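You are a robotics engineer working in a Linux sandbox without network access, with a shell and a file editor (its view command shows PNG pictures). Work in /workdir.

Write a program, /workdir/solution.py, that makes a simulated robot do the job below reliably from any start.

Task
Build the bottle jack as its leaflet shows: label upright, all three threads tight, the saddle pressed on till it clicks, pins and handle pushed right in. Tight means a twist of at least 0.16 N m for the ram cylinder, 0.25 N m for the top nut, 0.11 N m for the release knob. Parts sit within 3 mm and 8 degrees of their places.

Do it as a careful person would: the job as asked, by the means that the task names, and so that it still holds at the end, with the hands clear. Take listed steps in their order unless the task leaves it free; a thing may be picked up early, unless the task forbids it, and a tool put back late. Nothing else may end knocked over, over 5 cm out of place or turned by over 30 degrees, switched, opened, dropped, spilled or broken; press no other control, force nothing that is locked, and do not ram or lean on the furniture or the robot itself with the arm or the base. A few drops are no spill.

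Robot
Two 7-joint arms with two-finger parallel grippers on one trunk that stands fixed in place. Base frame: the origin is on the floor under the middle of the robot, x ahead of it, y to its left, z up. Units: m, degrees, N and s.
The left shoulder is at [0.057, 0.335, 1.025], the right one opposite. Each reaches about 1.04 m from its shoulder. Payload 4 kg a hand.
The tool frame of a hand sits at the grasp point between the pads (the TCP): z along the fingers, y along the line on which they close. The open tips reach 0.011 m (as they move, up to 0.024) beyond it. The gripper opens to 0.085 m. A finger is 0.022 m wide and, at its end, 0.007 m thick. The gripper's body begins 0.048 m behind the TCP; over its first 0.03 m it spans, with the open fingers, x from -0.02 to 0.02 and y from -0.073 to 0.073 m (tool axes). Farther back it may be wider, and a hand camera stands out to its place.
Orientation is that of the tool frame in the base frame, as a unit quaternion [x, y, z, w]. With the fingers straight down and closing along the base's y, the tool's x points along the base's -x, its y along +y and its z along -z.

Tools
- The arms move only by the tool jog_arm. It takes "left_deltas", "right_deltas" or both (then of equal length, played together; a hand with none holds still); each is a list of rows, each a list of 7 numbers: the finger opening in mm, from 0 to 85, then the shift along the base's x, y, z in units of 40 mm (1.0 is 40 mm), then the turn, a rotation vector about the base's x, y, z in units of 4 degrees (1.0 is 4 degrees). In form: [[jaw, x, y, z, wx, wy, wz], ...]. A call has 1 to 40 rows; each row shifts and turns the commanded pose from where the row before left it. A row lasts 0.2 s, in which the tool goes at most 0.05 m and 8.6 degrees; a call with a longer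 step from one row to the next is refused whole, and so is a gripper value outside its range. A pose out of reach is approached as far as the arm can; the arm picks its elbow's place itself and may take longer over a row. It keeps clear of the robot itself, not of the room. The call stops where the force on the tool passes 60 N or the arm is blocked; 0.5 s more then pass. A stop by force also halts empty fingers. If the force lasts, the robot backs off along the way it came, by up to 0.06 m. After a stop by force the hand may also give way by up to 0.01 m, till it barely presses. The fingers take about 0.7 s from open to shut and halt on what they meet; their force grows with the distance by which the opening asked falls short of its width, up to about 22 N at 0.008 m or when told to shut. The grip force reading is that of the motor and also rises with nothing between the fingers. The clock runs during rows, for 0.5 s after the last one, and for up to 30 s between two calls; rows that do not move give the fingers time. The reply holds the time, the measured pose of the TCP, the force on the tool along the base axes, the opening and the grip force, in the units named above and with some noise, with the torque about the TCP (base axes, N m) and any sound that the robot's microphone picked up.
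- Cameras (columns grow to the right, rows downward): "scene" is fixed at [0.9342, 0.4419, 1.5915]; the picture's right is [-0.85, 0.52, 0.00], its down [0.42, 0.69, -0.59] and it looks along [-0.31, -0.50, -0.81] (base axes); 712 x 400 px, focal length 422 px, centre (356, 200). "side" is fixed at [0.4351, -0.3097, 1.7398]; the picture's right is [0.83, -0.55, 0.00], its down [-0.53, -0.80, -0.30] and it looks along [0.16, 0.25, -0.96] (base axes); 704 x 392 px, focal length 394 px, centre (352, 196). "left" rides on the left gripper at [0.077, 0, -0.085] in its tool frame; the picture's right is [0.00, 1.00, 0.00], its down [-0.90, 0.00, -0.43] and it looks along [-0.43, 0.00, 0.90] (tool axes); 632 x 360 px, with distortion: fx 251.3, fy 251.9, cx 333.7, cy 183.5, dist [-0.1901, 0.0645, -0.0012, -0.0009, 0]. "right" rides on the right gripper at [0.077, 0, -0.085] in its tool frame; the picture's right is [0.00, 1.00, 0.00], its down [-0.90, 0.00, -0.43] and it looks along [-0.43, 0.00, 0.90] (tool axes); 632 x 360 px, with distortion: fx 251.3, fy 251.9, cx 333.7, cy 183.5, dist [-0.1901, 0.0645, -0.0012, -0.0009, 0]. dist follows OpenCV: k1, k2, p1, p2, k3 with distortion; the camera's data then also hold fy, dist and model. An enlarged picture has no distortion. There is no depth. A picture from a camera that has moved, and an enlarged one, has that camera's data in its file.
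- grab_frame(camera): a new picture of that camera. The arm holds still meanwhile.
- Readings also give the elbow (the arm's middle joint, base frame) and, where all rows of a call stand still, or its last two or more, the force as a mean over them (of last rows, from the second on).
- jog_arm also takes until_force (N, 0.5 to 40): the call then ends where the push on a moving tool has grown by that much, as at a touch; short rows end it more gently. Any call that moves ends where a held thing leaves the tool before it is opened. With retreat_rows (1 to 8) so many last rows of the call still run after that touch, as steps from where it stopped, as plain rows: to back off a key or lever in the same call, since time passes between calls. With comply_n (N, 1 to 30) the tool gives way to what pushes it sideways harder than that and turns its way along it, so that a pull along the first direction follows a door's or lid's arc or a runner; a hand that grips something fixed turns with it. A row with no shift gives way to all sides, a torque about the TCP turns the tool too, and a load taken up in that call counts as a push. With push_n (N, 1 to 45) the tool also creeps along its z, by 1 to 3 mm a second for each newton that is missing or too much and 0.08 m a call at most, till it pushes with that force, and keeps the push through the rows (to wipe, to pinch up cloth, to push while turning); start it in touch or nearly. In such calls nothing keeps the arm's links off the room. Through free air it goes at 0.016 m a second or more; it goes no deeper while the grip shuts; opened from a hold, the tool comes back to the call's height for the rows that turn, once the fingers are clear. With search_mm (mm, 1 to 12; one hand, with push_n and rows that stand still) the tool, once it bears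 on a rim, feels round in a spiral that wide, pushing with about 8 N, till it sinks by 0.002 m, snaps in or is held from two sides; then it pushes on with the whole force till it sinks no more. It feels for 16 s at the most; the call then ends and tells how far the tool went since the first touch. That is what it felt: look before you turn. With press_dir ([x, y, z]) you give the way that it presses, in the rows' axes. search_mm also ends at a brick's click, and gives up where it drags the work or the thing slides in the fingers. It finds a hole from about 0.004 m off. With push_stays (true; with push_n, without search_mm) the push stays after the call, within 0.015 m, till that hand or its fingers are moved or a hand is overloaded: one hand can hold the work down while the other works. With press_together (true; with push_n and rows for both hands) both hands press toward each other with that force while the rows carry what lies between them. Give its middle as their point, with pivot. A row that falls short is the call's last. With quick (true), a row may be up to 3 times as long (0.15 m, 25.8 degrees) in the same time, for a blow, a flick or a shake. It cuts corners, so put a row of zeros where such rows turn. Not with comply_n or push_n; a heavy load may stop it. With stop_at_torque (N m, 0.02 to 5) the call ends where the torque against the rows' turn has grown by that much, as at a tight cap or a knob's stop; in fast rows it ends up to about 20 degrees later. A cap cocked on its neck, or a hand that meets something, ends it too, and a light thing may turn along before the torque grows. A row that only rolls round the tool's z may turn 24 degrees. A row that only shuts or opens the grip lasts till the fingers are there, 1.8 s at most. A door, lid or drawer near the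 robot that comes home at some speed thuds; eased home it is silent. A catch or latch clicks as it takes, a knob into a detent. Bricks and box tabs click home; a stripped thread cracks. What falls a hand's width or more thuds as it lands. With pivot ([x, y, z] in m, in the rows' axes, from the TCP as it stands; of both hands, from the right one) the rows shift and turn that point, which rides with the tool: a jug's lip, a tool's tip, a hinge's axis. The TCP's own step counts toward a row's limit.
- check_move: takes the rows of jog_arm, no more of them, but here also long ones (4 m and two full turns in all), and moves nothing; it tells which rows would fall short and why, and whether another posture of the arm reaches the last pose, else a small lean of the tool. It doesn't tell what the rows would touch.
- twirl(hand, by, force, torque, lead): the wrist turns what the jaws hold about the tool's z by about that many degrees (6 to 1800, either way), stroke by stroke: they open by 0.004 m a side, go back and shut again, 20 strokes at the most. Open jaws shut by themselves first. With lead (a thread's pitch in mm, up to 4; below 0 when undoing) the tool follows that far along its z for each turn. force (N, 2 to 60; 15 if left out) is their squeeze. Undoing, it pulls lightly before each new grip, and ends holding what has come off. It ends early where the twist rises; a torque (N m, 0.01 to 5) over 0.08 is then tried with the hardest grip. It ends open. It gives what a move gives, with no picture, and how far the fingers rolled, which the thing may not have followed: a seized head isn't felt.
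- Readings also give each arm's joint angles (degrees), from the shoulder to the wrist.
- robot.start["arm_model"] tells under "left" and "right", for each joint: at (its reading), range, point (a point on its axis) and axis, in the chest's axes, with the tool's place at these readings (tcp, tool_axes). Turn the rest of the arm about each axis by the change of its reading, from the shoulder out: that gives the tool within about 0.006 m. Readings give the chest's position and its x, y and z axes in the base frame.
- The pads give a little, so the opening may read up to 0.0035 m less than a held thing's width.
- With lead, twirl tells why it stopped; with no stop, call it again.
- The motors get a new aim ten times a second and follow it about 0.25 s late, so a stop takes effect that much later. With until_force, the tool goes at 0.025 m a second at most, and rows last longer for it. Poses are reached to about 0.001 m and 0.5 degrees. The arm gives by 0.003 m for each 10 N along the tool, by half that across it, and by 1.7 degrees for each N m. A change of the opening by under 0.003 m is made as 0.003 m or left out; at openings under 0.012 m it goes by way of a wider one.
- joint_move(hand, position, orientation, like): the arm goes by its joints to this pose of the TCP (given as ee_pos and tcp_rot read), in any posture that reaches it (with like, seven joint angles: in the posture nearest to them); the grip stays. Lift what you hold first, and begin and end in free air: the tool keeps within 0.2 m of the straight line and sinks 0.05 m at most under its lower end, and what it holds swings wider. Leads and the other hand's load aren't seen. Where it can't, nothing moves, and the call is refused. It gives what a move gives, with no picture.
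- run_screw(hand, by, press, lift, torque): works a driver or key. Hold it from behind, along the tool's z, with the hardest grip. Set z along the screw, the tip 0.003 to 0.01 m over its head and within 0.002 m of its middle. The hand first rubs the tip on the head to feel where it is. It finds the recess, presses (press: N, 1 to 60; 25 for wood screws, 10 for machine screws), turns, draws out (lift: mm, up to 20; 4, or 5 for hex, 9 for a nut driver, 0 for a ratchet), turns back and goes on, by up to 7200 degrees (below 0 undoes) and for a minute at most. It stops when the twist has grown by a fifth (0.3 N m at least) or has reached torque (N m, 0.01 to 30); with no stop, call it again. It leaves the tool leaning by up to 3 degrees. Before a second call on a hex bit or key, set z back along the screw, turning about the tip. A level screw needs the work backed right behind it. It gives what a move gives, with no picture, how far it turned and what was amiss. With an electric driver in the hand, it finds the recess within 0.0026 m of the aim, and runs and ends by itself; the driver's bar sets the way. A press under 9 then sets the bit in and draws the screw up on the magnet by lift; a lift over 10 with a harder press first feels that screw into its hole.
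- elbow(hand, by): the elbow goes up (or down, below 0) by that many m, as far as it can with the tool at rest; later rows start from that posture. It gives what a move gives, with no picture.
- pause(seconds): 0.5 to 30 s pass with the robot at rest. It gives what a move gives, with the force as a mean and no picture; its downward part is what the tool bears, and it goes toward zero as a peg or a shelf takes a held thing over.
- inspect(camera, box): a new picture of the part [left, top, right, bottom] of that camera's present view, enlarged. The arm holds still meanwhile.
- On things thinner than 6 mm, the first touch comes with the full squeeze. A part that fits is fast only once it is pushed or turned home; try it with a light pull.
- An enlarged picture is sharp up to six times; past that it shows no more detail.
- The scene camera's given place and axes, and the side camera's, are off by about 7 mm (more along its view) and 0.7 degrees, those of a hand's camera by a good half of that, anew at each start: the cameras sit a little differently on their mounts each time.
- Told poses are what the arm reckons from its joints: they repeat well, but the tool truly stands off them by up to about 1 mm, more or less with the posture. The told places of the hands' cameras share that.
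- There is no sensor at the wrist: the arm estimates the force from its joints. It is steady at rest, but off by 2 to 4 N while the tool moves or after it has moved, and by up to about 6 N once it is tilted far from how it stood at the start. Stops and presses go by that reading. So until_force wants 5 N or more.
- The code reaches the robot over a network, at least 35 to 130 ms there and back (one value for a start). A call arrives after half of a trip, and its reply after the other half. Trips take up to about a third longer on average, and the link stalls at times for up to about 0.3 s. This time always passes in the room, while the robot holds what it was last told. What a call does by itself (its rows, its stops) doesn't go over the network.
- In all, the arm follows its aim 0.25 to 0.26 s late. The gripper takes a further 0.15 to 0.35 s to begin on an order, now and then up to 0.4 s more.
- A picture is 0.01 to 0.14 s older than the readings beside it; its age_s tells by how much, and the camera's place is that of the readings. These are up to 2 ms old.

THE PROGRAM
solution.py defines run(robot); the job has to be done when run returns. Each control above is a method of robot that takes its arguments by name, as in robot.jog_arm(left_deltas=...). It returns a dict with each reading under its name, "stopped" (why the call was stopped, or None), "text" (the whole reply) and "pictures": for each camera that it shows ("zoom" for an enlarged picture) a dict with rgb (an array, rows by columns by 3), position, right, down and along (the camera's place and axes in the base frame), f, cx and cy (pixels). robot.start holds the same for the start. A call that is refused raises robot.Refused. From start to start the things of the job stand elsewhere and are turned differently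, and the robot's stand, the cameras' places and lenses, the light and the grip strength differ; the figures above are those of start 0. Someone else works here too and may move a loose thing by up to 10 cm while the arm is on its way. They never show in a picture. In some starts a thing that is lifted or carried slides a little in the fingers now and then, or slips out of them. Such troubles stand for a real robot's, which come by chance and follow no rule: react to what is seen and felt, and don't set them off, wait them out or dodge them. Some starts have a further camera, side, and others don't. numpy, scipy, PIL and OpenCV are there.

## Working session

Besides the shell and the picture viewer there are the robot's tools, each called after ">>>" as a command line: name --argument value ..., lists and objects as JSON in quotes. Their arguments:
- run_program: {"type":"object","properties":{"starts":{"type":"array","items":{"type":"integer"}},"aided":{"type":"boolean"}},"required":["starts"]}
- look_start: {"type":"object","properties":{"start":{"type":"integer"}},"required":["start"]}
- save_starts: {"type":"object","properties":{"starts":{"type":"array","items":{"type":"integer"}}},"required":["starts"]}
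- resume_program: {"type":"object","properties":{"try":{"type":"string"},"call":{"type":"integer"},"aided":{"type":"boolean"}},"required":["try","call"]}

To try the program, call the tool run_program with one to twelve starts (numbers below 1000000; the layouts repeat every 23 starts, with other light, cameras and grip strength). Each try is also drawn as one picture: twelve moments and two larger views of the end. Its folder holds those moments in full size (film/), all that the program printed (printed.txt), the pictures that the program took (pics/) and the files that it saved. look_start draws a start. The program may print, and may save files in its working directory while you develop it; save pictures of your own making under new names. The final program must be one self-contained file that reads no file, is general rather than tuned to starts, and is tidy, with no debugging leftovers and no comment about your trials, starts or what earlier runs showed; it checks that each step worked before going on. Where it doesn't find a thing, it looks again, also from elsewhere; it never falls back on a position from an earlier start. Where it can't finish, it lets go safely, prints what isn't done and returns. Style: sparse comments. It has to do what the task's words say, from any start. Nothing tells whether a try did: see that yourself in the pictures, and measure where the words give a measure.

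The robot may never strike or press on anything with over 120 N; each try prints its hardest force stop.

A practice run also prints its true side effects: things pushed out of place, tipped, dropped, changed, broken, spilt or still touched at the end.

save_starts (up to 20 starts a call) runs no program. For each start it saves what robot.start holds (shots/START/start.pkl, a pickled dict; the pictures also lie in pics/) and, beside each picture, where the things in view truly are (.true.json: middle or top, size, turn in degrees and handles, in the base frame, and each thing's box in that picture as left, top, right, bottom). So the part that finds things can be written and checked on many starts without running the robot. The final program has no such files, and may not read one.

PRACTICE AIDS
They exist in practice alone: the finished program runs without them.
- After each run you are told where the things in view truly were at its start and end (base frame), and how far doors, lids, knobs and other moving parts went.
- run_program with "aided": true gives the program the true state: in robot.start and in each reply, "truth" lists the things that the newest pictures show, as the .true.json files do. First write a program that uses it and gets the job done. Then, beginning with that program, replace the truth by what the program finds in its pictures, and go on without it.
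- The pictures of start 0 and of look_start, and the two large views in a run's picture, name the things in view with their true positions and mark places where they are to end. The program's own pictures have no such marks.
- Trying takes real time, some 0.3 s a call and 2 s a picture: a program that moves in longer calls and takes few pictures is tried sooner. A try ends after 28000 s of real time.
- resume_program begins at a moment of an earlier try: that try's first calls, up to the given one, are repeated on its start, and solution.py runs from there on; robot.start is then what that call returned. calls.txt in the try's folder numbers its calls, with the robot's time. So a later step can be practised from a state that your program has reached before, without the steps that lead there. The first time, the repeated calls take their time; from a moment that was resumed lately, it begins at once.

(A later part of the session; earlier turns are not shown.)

```bash
cd /workdir; sed -n '1,400p' runs/047_start4/log.txt | cut -c1-170 | awk '$1<760' | grep -v "twirl" | sed -E 's/  +/ /g' | head -230
```

```text
 7 5 calibrate left True [1.1 1.1 6.5] [-0.01 -0.25 -0.6 ]
 14 10 calibrate right True [ 0.9 -3.7 -3.5] [-0.12 0.07 0.06]
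 36 17 identify seal board True rough [np.float64(0.65), np.float64(0.65), np.float64(0.61), np.float64(0.59)] zoom [] [531.6 199.7 753.6] yaw 12 e[-1.4 -0.3 -1.4] y
 36 17 identify pump board True rough [np.float64(0.55), np.float64(0.55), np.float64(0.46), np.float64(0.45)] zoom [] [ 598.8 -316.1 759.1] yaw -6 e[-2.2 -0.1 0.1
 36 17 identify base True rough [np.float64(0.69), np.float64(0.36), np.float64(0.29), np.float64(0.26)] zoom [] [587.3 -40.2 787.7] yaw -0 
 36 17 identify release knob False rough [np.float64(0.05)] zoom [] 
 38 17 identify O-ring True rough [np.float64(0.72)] zoom [np.float64(0.87)] [451.5 136.5 769.5] yaw 12 e[-1.5 -0.5 0.5] y-78 t0
 38 17 identify ram cylinder False rough [np.float64(0.08)] zoom [] 
 38 17 identify oil tank False rough [np.float64(0.04)] zoom [] 
 40 17 identify ram True rough [np.float64(0.71)] zoom [np.float64(0.74)] [528.2 251.7 820.5] yaw 9 e[-1.8 -1.3 0.5] y-78 t0
 40 17 identify top nut False rough [np.float64(0.04)] zoom [] 
 42 17 identify wiper ring True rough [np.float64(0.75)] zoom [np.float64(0.84)] [443. 231.6 769.5] yaw 12 e[-1. -0.4 0.5] y-78 t0
 44 17 identify saddle True rough [np.float64(0.65)] zoom [np.float64(0.59)] [ 702.9 -260.7 757.9] yaw -6 e[-2.1 0.3 -0.1] y-96 t0
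 46 17 identify plunger True rough [np.float64(0.41)] zoom [np.float64(0.42)] [ 643.7 -254.4 785.9] yaw -6 e[-2.3 -0.4 -0.1] y-96 t0
 48 17 identify lever True rough [np.float64(0.63)] zoom [np.float64(0.57)] [ 578.5 -281.9 770.6] yaw -6 e[-2.5 0.1 -0.4] y-96 t0
 50 17 identify post pin True rough [np.float64(0.62)] zoom [np.float64(0.67)] [ 522.7 -246.3 774.6] yaw 63 e[-1.3 -0.3 -0.4] y-96 t0
 52 17 identify plunger pin True rough [np.float64(0.65)] zoom [np.float64(0.59)] [ 516.9 -303.7 774.8] yaw 61 e[-2.1 0.3 -0.2] y-96 t0
 54 17 identify handle True rough [np.float64(0.6)] zoom [np.float64(0.59)] [ 592.5 -380.6 777.7] yaw -176 e[-2.5 -0.6 -0.3] y-6 t4
 54 17 identify release knob False rough [np.float64(0.04)] zoom [] 
 58 17 identify ram cylinder True rough [np.float64(0.62), np.float64(0.62), np.float64(0.43), np.float64(0.34)] zoom [np.float64(0.63), np.float64(0.62)] [403. -51.
 60 17 label -96 True True
 60 17 identify oil tank True rough [np.float64(0.72), np.float64(0.18), np.float64(0.12), np.float64(0.08)] zoom [np.float64(0.69)] [710.3 38.3 789.7] yaw -96 e[-1
 62 17 identify top nut True rough [np.float64(0.64), np.float64(0.4), np.float64(0.25), np.float64(0.24)] zoom [np.float64(0.59)] [398.4 38.3 753. ] yaw 41 e[-1.6 
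 64 17 identify release knob True rough [np.float64(0.75), np.float64(0.31), np.float64(0.26), np.float64(0.23)] zoom [np.float64(0.64)] [ 682.3 -128.3 753.5] yaw -
 64 17 survey 56s missing []
 64 17 PLAN release knob to goal right tilt 0/0 w25 cost 1.0 0s
 79 90 spot release knob s0.53/0.54x10 moved [2.8 0.2 0.1] e[ 0.1 -0. 0.6] y163 t0
 81 94 squeeze 24.8 35.7 F [ 0. 0.2 -0.6] off [ 0.1 0. -0.1]
 88 106 base s0.66/0.66x6 moved [2.5 0.4 0.3] yaw -0.0 e[ 0.4 -0.1 -0.2] y-90 t0
 89 106 load release knob True s0.6/0.65x14 slid [-0.6 -0. 0.5] [ 0. -4.4 -0. ] e[-0.3 -0.3 -0.6] y-92 t0
 89 106 place s0.69/0.69x1 [-0.1 -0.2 -0.2] [0. 0. 0.]
 90 111 let go at [-0.1 0.3 3.4] F [1.3 1.6 0. ]
 95 117 base s0.68/0.69x6 moved [-0.4 0.1 -0.2] yaw 0.0 e[-0.1 -0.2 -0.6] y-90 t0
 96 117 base s0.69/0.7x6 moved [0.2 0.1 0.1] yaw 0.0 e[ 0.1 -0. -0.5] y-90 t0
 97 117 height release knob 5.9 s0.6/0.65x3 e[1. 0.6 2.1] y-95 t0
 147 326 base s0.7/0.7x1 moved [ 0.2 -0.5 -0.3] yaw -0.7 e[-0.1 -0.3 -0.7] y-91 t0
 148 326 height release knob 2.2 s0.61/0.63x2 e[0.6 0.5 1.2] y-95 t0
 148 326 PLAN O-ring to goal left tilt 0/0 w55.2 cost 0.9 0s
 161 356 spot O-ring s0.93/0.93x1 moved [ 0.7 -0. -0.1] e[-0.8 -0.5 0.4] y-78 t0
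 163 361 squeeze 56.0 1.8 F [ 0.8 -0.2 1.8] off [-0.1 -0.1 0.4]
 168 368 base s0.69/0.69x6 moved [-0.8 0. -0.7] yaw -0.7 e[-0.5 -0.1 -1.1] y-91 t0
 169 368 load O-ring False s0.05/0.36x14 slid [0. 0. 0.] [0. 0. 0.] e[ 147.6 -143.4 24.3] y-78 t0
 169 368 !! O-ring: the O-ring is no longer in the fingers
 198 397 identify seal board True rough [np.float64(0.73)] zoom [] [531.9 200.1 753.6] yaw 12 e[-1.1 0.1 -1.4] y-78 t0
 198 397 identify pump board True rough [np.float64(0.69)] zoom [] [ 599.3 -315.4 759.2] yaw -6 e[-1.7 0.6 0.2] y-96 t0
 198 397 identify base True rough [np.float64(0.7)] zoom [] [587.5 -40. 786.8] yaw -1 e[-1.5 -0. -1.2] y-91 t0
 200 397 identify O-ring True rough [np.float64(0.65)] zoom [np.float64(0.78)] [450.7 136.9 769.4] yaw 12 e[-1.3 -0.1 0.4] y-78 t0
 202 397 identify ram cylinder True rough [np.float64(0.47), np.float64(0.09)] zoom [np.float64(0.68)] [402.8 -50.8 756. ] yaw 91 e[-1.2 0.2 -0. ] y-177 t90
 204 397 label -95 True True
 204 397 identify oil tank True rough [np.float64(0.8), np.float64(0.06)] zoom [np.float64(0.77)] [710.9 38.8 789.3] yaw -95 e[-1.1 -0.2 -0.7] y175 t0
 208 397 identify ram True rough [np.float64(0.8), np.float64(0.79)] zoom [np.float64(0.79), np.float64(0.81)] [529.1 254.1 820.5] yaw 9 e[-0.9 1.1 0.5] y-78 t0
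 210 397 identify top nut True rough [np.float64(0.45), np.float64(0.04)] zoom [np.float64(0.66)] [398.1 38.3 753. ] yaw 41 e[-1.9 0.3 -0. ] y-19 t0
 212 397 identify wiper ring True rough [np.float64(0.84), np.float64(0.82)] zoom [np.float64(0.88)] [443.2 232.1 769.4] yaw 12 e[-0.8 0.1 0.4] y-78 t0
 216 397 identify saddle True rough [np.float64(0.71), np.float64(0.71)] zoom [np.float64(0.61), np.float64(0.62)] [ 703.6 -260.3 757.8] yaw -6 e[-1.4 0.7 -0.2] y-96
 220 397 identify plunger False rough [np.float64(0.4), np.float64(0.4)] zoom [np.float64(0.41), np.float64(0.41)] 
 224 397 identify lever True rough [np.float64(0.63), np.float64(0.62)] zoom [np.float64(0.57), np.float64(0.57)] [ 578.9 -281.6 770.7] yaw -6 e[-2.1 0.4 -0.3] y-96 
 228 397 identify post pin True rough [np.float64(0.76), np.float64(0.75)] zoom [np.float64(0.67), np.float64(0.68)] [ 522.9 -246. 774.6] yaw 73 e[-1.1 0. -0.4] y-
 232 397 identify plunger pin True rough [np.float64(0.74), np.float64(0.74)] zoom [np.float64(0.68), np.float64(0.68)] [ 517. -303.3 774.9] yaw 71 e[-2. 0.7 -0.1]
 236 397 identify handle True rough [np.float64(0.65), np.float64(0.65)] zoom [np.float64(0.62), np.float64(0.61)] [ 592.7 -380.5 777.7] yaw -178 e[-2.3 -0.5 -0.3] y-
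 244 397 identify plunger False rough [np.float64(0.32), np.float64(0.29), np.float64(0.27), np.float64(0.26)] zoom [np.float64(0.21), np.float64(0.17), np.float64(0.2
 248 397 identify plunger False rough [np.float64(0.29), np.float64(0.26), np.float64(0.23), np.float64(0.23)] zoom [np.float64(0.2), np.float64(0.16)] 
 248 397 identify plunger False rough [np.float64(0.24), np.float64(0.2)] zoom [] 
 248 397 survey 50s missing ['plunger']
 248 397 PLAN O-ring to goal left tilt 0/0 w55.2 cost 1.9 0s
 260 457 spot O-ring s0.92/0.92x1 moved [ 1.7 -0.4 -0.2] e[ 0.4 -0.4 0.2] y-78 t0
 262 461 squeeze 55.6 1.1 F [ 0.5 -1.6 2.8] off [0.1 0.3 0.7]
 267 471 base s0.66/0.66x6 moved [ 1.1 -0.4 0.1] yaw -0.7 e[-0.4 -0.4 -1.1] y-91 t0
 268 471 load O-ring True s0.88/0.88x1 slid [ 0. 0. -0.] [ 0. 0.1 -0. ] e[-0.3 -0.3 -0.3] y179 t1
 268 471 place s0.65/0.65x1 [0.2 0.3 0.1] [0. 0. 0.]
 269 474 let go at [ 0.2 0.2 20.1] F [-1. -0.2 1. ]
 272 478 base s0.7/0.7x6 moved [0.1 0.4 0. ] yaw -0.7 e[-0.3 0. -1.1] y-91 t0
 273 478 height O-ring 1.1 s0.75/0.75x3 e[-1. -0.1 0.8] y180 t0
 273 478 PLAN ram cylinder to goal left tilt 45/45 w31.8 cost 2.2 0s
 280 491 spot ram cylinder s0.68/0.68x10 moved [ 1.4 -0. -0.3] e[ 0.2 0.2 -0.3] y-177 t90
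 282 496 squeeze 31.6 35.9 F [-0.8 -0.5 2.1] off [0.5 0. 0.1]
 289 511 base s0.54/0.54x6 moved [ 0.6 -0.7 0.5] yaw -1.1 e[ 0.3 -0.8 -0.6] y-91 t0
 290 511 load ram cylinder True s0.7/0.7x14 slid [-0.6 0.1 0.4] [-0.1 0.8 0.1] e[-0.6 0. -1.1] y160 t0
 290 511 place s0.62/0.62x1 [-0.8 0.1 -0.2] [0. 0. 0.]
 291 516 jog_arm stopped in row 16 (left hand): touch; the commanded pose now lies on the row's line, as fa [] [[0.2, -1.3, 1.8]]
 291 516 let go at [-0.3 0.4 4.7] F [ 0.2 -1.3 1.8]
 302 540 base s0.72/0.72x1 moved [ 0. 0.2 -0.5] yaw -0.9 e[ 0.1 -0.6 -1.2] y-91 t0
 303 540 base s0.72/0.72x1 moved [-0.1 -0.1 -0.3] yaw -0.8 e[-0. -0.7 -1.6] y-91 t0
 304 540 height ram cylinder 3.7 s0.58/0.59x3 e[-0.8 -0.7 -2.7] y159 t0
 311 661 base s0.73/0.73x1 moved [-0.7 0.3 0.1] yaw -0.8 e[-0.6 -0.3 -1.3] y-91 t0
 312 661 height ram cylinder 0.0 s0.66/0.67x2 e[ 0. -0.5 -1.3] y159 t0
 312 661 PLAN oil tank to goal left tilt 15/15 w55.6 cost 0.6 0s
 321 682 spot oil tank s0.78/0.78x1 moved [ 1. -0.5 -0.2] e[-0.1 -0.7 -0.9] y175 t0
 323 687 squeeze 55.6 35.2 F [-1.9 1.2 4.2] off [ 0.4 -0.3 0.4]
 333 708 base s0.74/0.74x1 moved [ 0.3 -0.1 -0.1] yaw -0.8 e[-0.3 -0.4 -1.4] y-91 t0
 334 708 load oil tank True s0.67/0.67x14 slid [0. 0.2 0. ] [-0.2 0.2 0. ] e[ 0.4 -0.4 -0.9] y-91 t0
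 334 708 place s0.67/0.67x1 [-0.3 -0. 0.4] [0. 0. 0.]
 335 718 let go at [ 0.2 -0.7 0.3] F [-0.5 -0.2 -0.7]
 338 721 base s0.73/0.73x1 moved [ 0.7 0.1 -0.3] yaw -0.9 e[ 0.4 -0.2 -1.7] y-91 t0
 339 721 height oil tank 0.8 s0.73/0.73x2 e[ 0.6 0.1 -1. ] y-91 t0
 347 738 label 1 True True
 347 738 PLAN ram to goal left tilt 15/15 w24 cost 1.1 0s
 357 760 spot ram s0.69/0.69x10 moved [ 0.4 -1.5 -0.1] e[-0.6 -0.3 0.5] y-78 t0
 359 765 squeeze 24.0 36.1 F [-1.7 1. 3.4] off [0.3 0.3 0.2]
 364 773 base s0.72/0.72x1 moved [-0.1 -0. 0.1] yaw -1.0 e[ 0.1 -0.3 -1.7] y-91 t0
 365 773 load ram True s0.6/0.62x14 slid [-0.7 0.2 0.5] [-0.2 -0.3 0. ] e[-0.3 -0.4 -0.7] y-76 t0
 365 773 place s0.7/0.7x1 [-0.6 0.2 0.2] [0. 0. 0.]
 367 784 let go at [-0.1 0.5 1.5] F [-1.5 1.2 2.7]
 370 787 base s0.69/0.69x6 moved [-0. -0.2 -0.1] yaw -0.9 e[ 0.3 -0.5 -1.7] y-91 t0
 371 787 height ram 1.3 s0.61/0.61x3 e[-0.4 -0.6 0.1] y-77 t0
 371 787 PLAN top nut to goal left tilt 0/0 w44 cost 0.9 0s
 377 799 spot top nut s0.6/0.6x10 moved [ 1.6 -0.3 -0.2] e[-0.3 0. -0.2] y-19 t0
 379 804 squeeze 44.0 36.4 F [-2.5 -0.3 2.4] off [-0. 0.2 0.5]
 386 816 base s0.7/0.71x6 moved [-0.8 0.1 0.6] yaw -0.8 e[-0.6 -0.4 -1.1] y-91 t0
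 387 816 load top nut True s0.58/0.58x14 slid [-0.2 -0. -0. ] [-0.1 0.2 0.2] e[ 0.3 -0.7 -0.3] y-121 t0
 387 816 place s0.66/0.66x1 [ 1.2 -0.4 0. ] [0. 0. 0.]
 388 822 jog_arm stopped in row 25 (left hand): touch; the commanded pose now lies on the row's line, as fa [] [[-1.3, -0.5, 0.4]]
 390 826 base s0.73/0.73x1 moved [0.2 0.2 0.1] yaw -0.9 e[-0.5 -0.2 -1.1] y-91 t0
 391 826 load top nut True s0.6/0.6x14 slid [-0. 0. 0.] [-0.1 -0. 0.1] e[-0.6 -0.4 -0.8] y-120 t0
 391 826 place s0.65/0.65x1 [ 0.4 -0. 0. ] [0. 0. 0.]
 392 832 let go at [0.4 0. 5. ] F [-2.9 -0.8 1. ]
 402 854 base s0.64/0.65x6 moved [ 0. -0.4 0.2] yaw -1.0 e[-0.5 -0.8 -1.1] y-91 t0
 403 854 base s0.68/0.68x6 moved [0. 0.1 0. ] yaw -1.0 e[-0.4 -0.8 -1. ] y-91 t0
 404 854 height top nut 4.9 s0.68/0.68x3 e[-0.8 -0.4 0.1] y-121 t0
 411 970 base s0.73/0.73x1 moved [-0.3 -0.1 -0.3] yaw 0.1 e[-0.4 0.4 -1.2] y-90 t0
 412 970 height top nut 1.0 s0.7/0.71x2 e[-0.1 0.2 -0.1] y-175 t0
 412 970 PLAN wiper ring to goal left tilt 0/0 w32.7 cost 2.2 0s
 417 978 spot wiper ring s0.9/0.9x1 moved [ 0.3 -0.2 -0. ] e[-0.5 -0.1 0.4] y-78 t0
 419 983 squeeze 33.2 1.2 F [-1.6 -1.6 2.7] off [-0.2 -0.2 0.3]
 424 992 base s0.73/0.73x1 moved [ 0.3 -0.2 0.2] yaw 0.1 e[-0.1 0.2 -1. ] y-90 t0
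 425 992 load wiper ring True s0.41/0.53x14 slid [-1.7 0. 3.4] [-0.4 -0.5 -0. ] e[-0.1 0.4 -1.4] y-1 t6
 425 992 place s0.66/0.66x1 [ 1.3 -0.1 -0. ] [0. 0. 0.]
 426 996 let go at [ 0.7 -0. 13.2] F [-2.5 -0.9 3.6]
 429 999 base s0.73/0.73x1 moved [-0.1 0.1 0.1] yaw 0.2 e[-0.1 0.3 -0.9] y-90 t0
 430 999 height wiper ring 9.7 s0.33/0.61x3 e[-0.3 0.8 -5.1] y0 t21
 430 999 PLAN saddle to goal right tilt 0/0 w36 cost 2.0 0s
 438 1016 spot saddle s0.69/0.69x10 moved [ 1.9 -0.4 0.1] e[ 0.6 0.3 -0.1] y-96 t0
 440 1021 squeeze 35.6 35.8 F [0.1 1.2 1.2] off [-0. 0. -0.2]
 445 1028 base s0.71/0.71x1 moved [ 0.6 -0.6 0.4] yaw 0.1 e[ 0.5 -0.1 -0.3] y-90 t0
 446 1028 load saddle True s0.64/0.64x14 slid [-0.2 -0. 0.1] [ 0.1 -0.1 -0. ] e[ 0.3 -0.5 0.5] y-60 t0
 446 1028 place s0.65/0.65x1 [ 1.1 -0.4 -0. ] [0. 0. 0.]
 449 1035 base s0.7/0.7x1 moved [-0.2 -0. 0.3] yaw 0.2 e[ 0.4 -0.2 0. ] y-90 t0
 450 1035 load saddle True s0.63/0.63x14 slid [-0. -0. 0.1] [ 0.1 -0.1 0. ] e[-0.2 0.5 -0.8] y-60 t1
 450 1035 place s0.61/0.61x1 [ 0.7 -0.5 -0. ] [0. 0. 0.]
 451 1039 let go at [0.5 0.3 2.5] F [0.5 0.6 1.1]
 454 1043 base s0.71/0.71x1 moved [ 0. -0.1 0.3] yaw 0.1 e[ 0.4 -0.3 0.3] y-90 t0
 455 1043 height saddle 2.8 s0.78/0.78x3 e[ 0.3 -0.9 1. ] y-58 t3
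 464 1064 base s0.66/0.66x6 moved [-1.2 0.7 -0.7] yaw 0.0 e[-0.6 0.1 -0.5] y-90 t0
 466 1072 jog_arm ['heard: snap'] [[-3.2, -0.7, 15.5]]
 468 1076 press saddle (20, 12) 0.5
 469 1076 base s0.7/0.7x6 moved [-0. -0.1 -0.3] yaw 0.1 e[-0.5 0. -0.9] y-90 t0
 470 1076 height saddle -1.5 s0.58/0.58x1 e[ 0.4 -0.5 -2.3] y-58 t0
 498 1103 identify seal board True rough [np.float64(0.64)] zoom [] [531.2 199. 753.4] yaw 12 e[-1.8 -1. -1.6] y-78 t0
 498 1103 identify pump board True rough [np.float64(0.71)] zoom [] [ 598.5 -316. 759.1] yaw -6 e[-2.5 0. 0.1] y-96 t0
 498 1103 identify base True rough [np.float64(0.69)] zoom [] [587.8 -41. 786.9] yaw 0 
 500 1103 identify plunger False rough [np.float64(0.45)] zoom [np.float64(0.41)] 
 504 1103 identify lever True rough [np.float64(0.64), np.float64(0.64)] zoom [np.float64(0.54), np.float64(0.54)] [ 578. -281.7 770.6] yaw -6 e[-3. 0.3 -0.4] y-96 
 508 1103 identify post pin True rough [np.float64(0.65), np.float64(0.65)] zoom [np.float64(0.66), np.float64(0.66)] [ 522.7 -246. 774.6] yaw 61 e[-1.3 0. -0.4] y-
 512 1103 identify plunger pin True rough [np.float64(0.69), np.float64(0.69)] zoom [np.float64(0.64), np.float64(0.63)] [ 516.5 -303.1 775.1] yaw 12 e[-2.5 0.9 0.1]
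 516 1103 identify handle True rough [np.float64(0.54), np.float64(0.53)] zoom [np.float64(0.55), np.float64(0.54)] [ 592.4 -380.3 777.6] yaw 180 e[-2.6 -0.3 -0.4] y-6
 516 1103 identify plunger False rough [np.float64(0.1)] zoom [] 
 524 1103 identify plunger False rough [np.float64(0.51), np.float64(0.4), np.float64(0.39), np.float64(0.39)] zoom [np.float64(0.5), np.float64(0.35), np.float64(0.34)
 532 1103 identify plunger False rough [np.float64(0.41), np.float64(0.4), np.float64(0.39), np.float64(0.39)] zoom [np.float64(0.36), np.float64(0.35), np.float64(0.37
 532 1103 identify plunger False rough [] zoom [] 
 532 1103 survey 42s missing ['plunger']
 554 1130 identify seal board True rough [np.float64(0.7)] zoom [] [532. 200.3 753.4] yaw 12 e[-1. 0.3 -1.6] y-78 t0
 554 1130 identify pump board True rough [np.float64(0.73)] zoom [] [ 598.9 -315.8 759.3] yaw -6 e[-2.1 0.2 0.3] y-96 t0
 554 1130 identify base True rough [np.float64(0.73)] zoom [] [587.8 -40.4 786.8] yaw 0 
 556 1130 identify plunger False rough [np.float64(0.37)] zoom [np.float64(0.37)] 
 560 1130 identify lever True rough [np.float64(0.63), np.float64(0.62)] zoom [np.float64(0.59), np.float64(0.59)] [ 578.7 -281.4 770.7] yaw -6 e[-2.3 0.6 -0.3] y-96 
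 564 1130 identify post pin True rough [np.float64(0.71), np.float64(0.71)] zoom [np.float64(0.67), np.float64(0.66)] [ 523. -245.9 774.6] yaw 75 e[-1. 0.1 -0.4] y-
 568 1130 identify plunger pin True rough [np.float64(0.68), np.float64(0.67)] zoom [np.float64(0.63), np.float64(0.62)] [ 517. -303.3 775.1] yaw 18 e[-2. 0.7 0.1]
 572 1130 identify handle True rough [np.float64(0.67), np.float64(0.67)] zoom [np.float64(0.65), np.float64(0.64)] [ 592.7 -380.3 777.6] yaw -180 e[-2.3 -0.3 -0.4] y-
 572 1130 identify plunger False rough [np.float64(0.07)] zoom [] 
 580 1130 identify plunger False rough [np.float64(0.34), np.float64(0.34), np.float64(0.29), np.float64(0.27)] zoom [np.float64(0.3), np.float64(0.29), np.float64(0.18
 588 1130 identify plunger False rough [np.float64(0.34), np.float64(0.34), np.float64(0.3), np.float64(0.29)] zoom [np.float64(0.31), np.float64(0.29), np.float64(0.27
 588 1130 identify plunger False rough [] zoom [] 
 588 1130 survey 47s missing ['plunger']
 610 1157 identify seal board True rough [np.float64(0.7)] zoom [] [531.6 199.7 753.5] yaw 12 e[-1.4 -0.3 -1.5] y-78 t0
 610 1157 identify pump board True rough [np.float64(0.64)] zoom [] [ 599.1 -315.9 759.3] yaw -6 e[-1.9 0.1 0.3] y-96 t0
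 610 1157 identify base True rough [np.float64(0.7)] zoom [] [588. -40.9 786.6] yaw 0 
 612 1157 identify plunger True rough [np.float64(0.4)] zoom [np.float64(0.42)] [ 643.7 -254.3 786.1] yaw -6 e[-2.3 -0.3 0.1] y-96 t0
 616 1157 identify lever True rough [np.float64(0.63), np.float64(0.62)] zoom [np.float64(0.58), np.float64(0.58)] [ 578.5 -282. 770.8] yaw -6 e[-2.5 0. -0.2] y-96 
 620 1157 identify post pin True rough [np.float64(0.62), np.float64(0.62)] zoom [np.float64(0.62), np.float64(0.61)] [ 522.8 -246.4 774.6] yaw 73 e[-1.2 -0.4 -0.4] y-
 624 1157 identify plunger pin True rough [np.float64(0.65), np.float64(0.65)] zoom [np.float64(0.58), np.float64(0.6)] [ 517. -303.6 775.1] yaw 18 e[-2. 0.4 0.1] 
 628 1157 identify handle True rough [np.float64(0.62), np.float64(0.61)] zoom [np.float64(0.6), np.float64(0.58)] [ 592.6 -380.6 777.7] yaw -179 e[-2.4 -0.6 -0.3] y-6
 628 1157 survey 24s missing []
 628 1157 PLAN plunger to goal right tilt 0/0 w12 cost 0.5 0s
 643 1205 spot plunger s0.65/0.65x10 moved [ 2. -0.7 0. ] e[-0.4 -1. 0.2] y-96 t0
 645 1209 squeeze 12.0 36.0 F [0. 0.8 0. ] off [ 0.6 -0. 0.2]
 650 1215 base s0.69/0.72x6 moved [1.8 0.4 0.4] yaw 0.2 e[ 0.6 0.6 -1. ] y-90 t0
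 651 1215 load plunger True s0.66/0.66x14 slid [-0. -0.1 -0. ] [0.4 0. 0. ] e[-0.3 -0.2 0.2] y-90 t0
 651 1215 place s0.67/0.67x1 [ 0.1 -0.1 0.4] [0. 0. 0.]
 652 1221 let go at [ 0.4 -0.2 1.4] F [ 0.5 0.2 -1.6]
 655 1224 base s0.62/0.62x6 moved [-0.2 0.1 0.3] yaw 0.1 e[ 0.5 0.6 -0.8] y-90 t0
 656 1224 height plunger 2.8 s0.71/0.71x3 e[ 0.3 -1.2 2.1] y-90 t0
 666 1246 base s0.67/0.67x6 moved [-0.4 -0.1 -0.5] yaw 0.1 e[ 0.3 0.5 -1.2] y-90 t0
 670 1256 press plunger (6, 2.5) 0.9
 671 1256 base s0.67/0.67x6 moved [-0.2 0.1 -0. ] yaw 0.2 e[ 0.3 0.6 -1.2] y-90 t0
 672 1256 height plunger 2.1 s0.73/0.73x3 e[-0.5 -0.3 0.9] y-90 t0
 675 1258 base s0.67/0.67x6 moved [-0.2 0.1 -0. ] yaw 0.2 e[ 0.1 0.8 -1.3] y-90 t0
 679 1267 press plunger (6, 2.5) 1.0
 680 1267 base s0.67/0.67x6 moved [ 0.2 -0.1 -0.1] yaw 0.2 e[ 0.4 0.7 -1.3] y-90 t0
 681 1267 height plunger 1.7 s0.73/0.73x3 e[-0.3 -0.3 0.4] y-90 t0
 681 1267 PLAN lever to goal right tilt 0/0 w19 cost 0.6 0s
 690 1287 spot lever s0.49/0.49x10 moved [ 2. -0.6 0.1] e[-0.5 -0.5 -0.1] y-96 t0
 692 1292 squeeze 19.2 35.9 F [ 0.1 -0.3 0.5] off [ 0.2 -0.3 -0.1]
 697 1298 base s0.63/0.63x6 moved [ 0.5 -0.2 0.3] yaw 0.3 e[ 0.9 0.7 -0.8] y-90 t0
 698 1298 load lever True s0.65/0.67x14 slid [ 0.1 0.1 -0.2] [ 0.1 0.1 -0.2] e[-0.1 -1.3 0.5] y-90 t0
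 698 1298 place s0.56/0.56x1 [ 0.4 -0.1 0.3] [0. 0. 0.]
 699 1302 jog_arm stopped in row 11 (right hand): touch; the commanded pose now lies on the row's line, as f [] [[0.5, -0.5, -0.2]]
 701 1303 base s0.62/0.62x6 moved [-0. 0. 0.2] yaw 0.3 e[ 0.8 0.8 -0.6] y-90 t0
 702 1303 load lever True s0.66/0.67x14 slid [ 0.1 -0.1 -0.1] [ 0.1 0.1 -0.1] e[-0.6 -0.9 0.8] y-90 t0
 702 1303 place s0.57/0.57x1 [0.1 0.2 0.3] [0. 0. 0.]
 703 1306 jog_arm stopped in row 10 (right hand): touch; the commanded pose now lies on the row's line, as f [] [[0.6, 0.2, 0.9]]
 705 1308 base s0.63/0.63x6 moved [ 0.4 -0.1 0.1] yaw 0.2 e[ 1.2 0.7 -0.5] y-90 t0
 706 1308 load lever True s0.67/0.68x14 slid [ 0. -0. -0.1] [ 0.1 0. -0. ] e[-0.1 -0.2 0.6] y-90 t0
 706 1308 place s0.6/0.6x1 [ 0. -0.1 0.2] [0. 0. 0.]
 707 1312 jog_arm stopped in row 10 (right hand): touch; the commanded pose now lies on the row's line, as f [] [[0.4, 0.7, 1.2]]
 709 1313 base s0.63/0.63x6 moved [-0.2 0. -0. ] yaw 0.3 e[ 1. 0.8 -0.5] y-90 t0
 710 1313 load lever True s0.65/0.66x14 slid [ 0. -0. -0.] [ 0.1 -0. 0. ] e[-0.5 -0.1 0.4] y-90 t0
 710 1313 place s0.61/0.61x1 [-0. 0. 0.1] [0. 0. 0.]
 711 1318 let go at [-1.2 -0.1 1. ] F [-0.9 -0.2 0.4]
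 714 1321 base s0.57/0.58x6 moved [-0.1 0.1 0.1] yaw 0.2 e[ 0.7 0.9 -0.4] y-90 t0
 715 1321 height lever 1.2 s0.67/0.67x2 e[-0.1 -0.5 1.5] y-90 t0
 715 1321 PLAN post pin to goal right tilt 15/33 w16 cost 3.1 1s
 720 1330 spot post pin s0.7/0.7x10 moved [ 2.1 0.3 -0. ] e[ 0.8 -0. -0.5] y-96 t0
 722 1334 squeeze 16.0 36.5 F [ 0.1 -0.3 0.4] off [0.3 0. 0.5]
 727 1343 base s0.64/0.64x6 moved [ 0.6 0.2 -0.3] yaw 0.1 e[ 1.1 1.1 -0.7] y-90 t0
 728 1343 load post pin True s0.7/0.73x2 slid [-0.3 -0.1 0.3] [ 0. -0.2 -0.1] e[ 0.4 0.8 -1. ] y-90 t29
 728 1343 place s0.54/0.54x1 [ 0.1 0.3 -0.1] [0. 0. 0.]
 729 1348 let go at [-0.3 0.1 7.3] F [ 0.4 -1.1 -0.7]
 732 1352 base s0.61/0.62x6 moved [0.2 0.3 0.1] yaw 0.1 e[ 1.1 1.4 -0.6] y-90 t0
 733 1352 height post pin 7.5 s0.19/0.52x4 e[0.1 0.2 0.2] y-91 t29
 738 1359 base s0.72/0.72x1 moved [-0.1 -0.3 0.3] yaw 0.2 e[ 1. 0.5 -0.7] y-90 t0
 742 1369 press post pin (6, 2.5) -0.5
```

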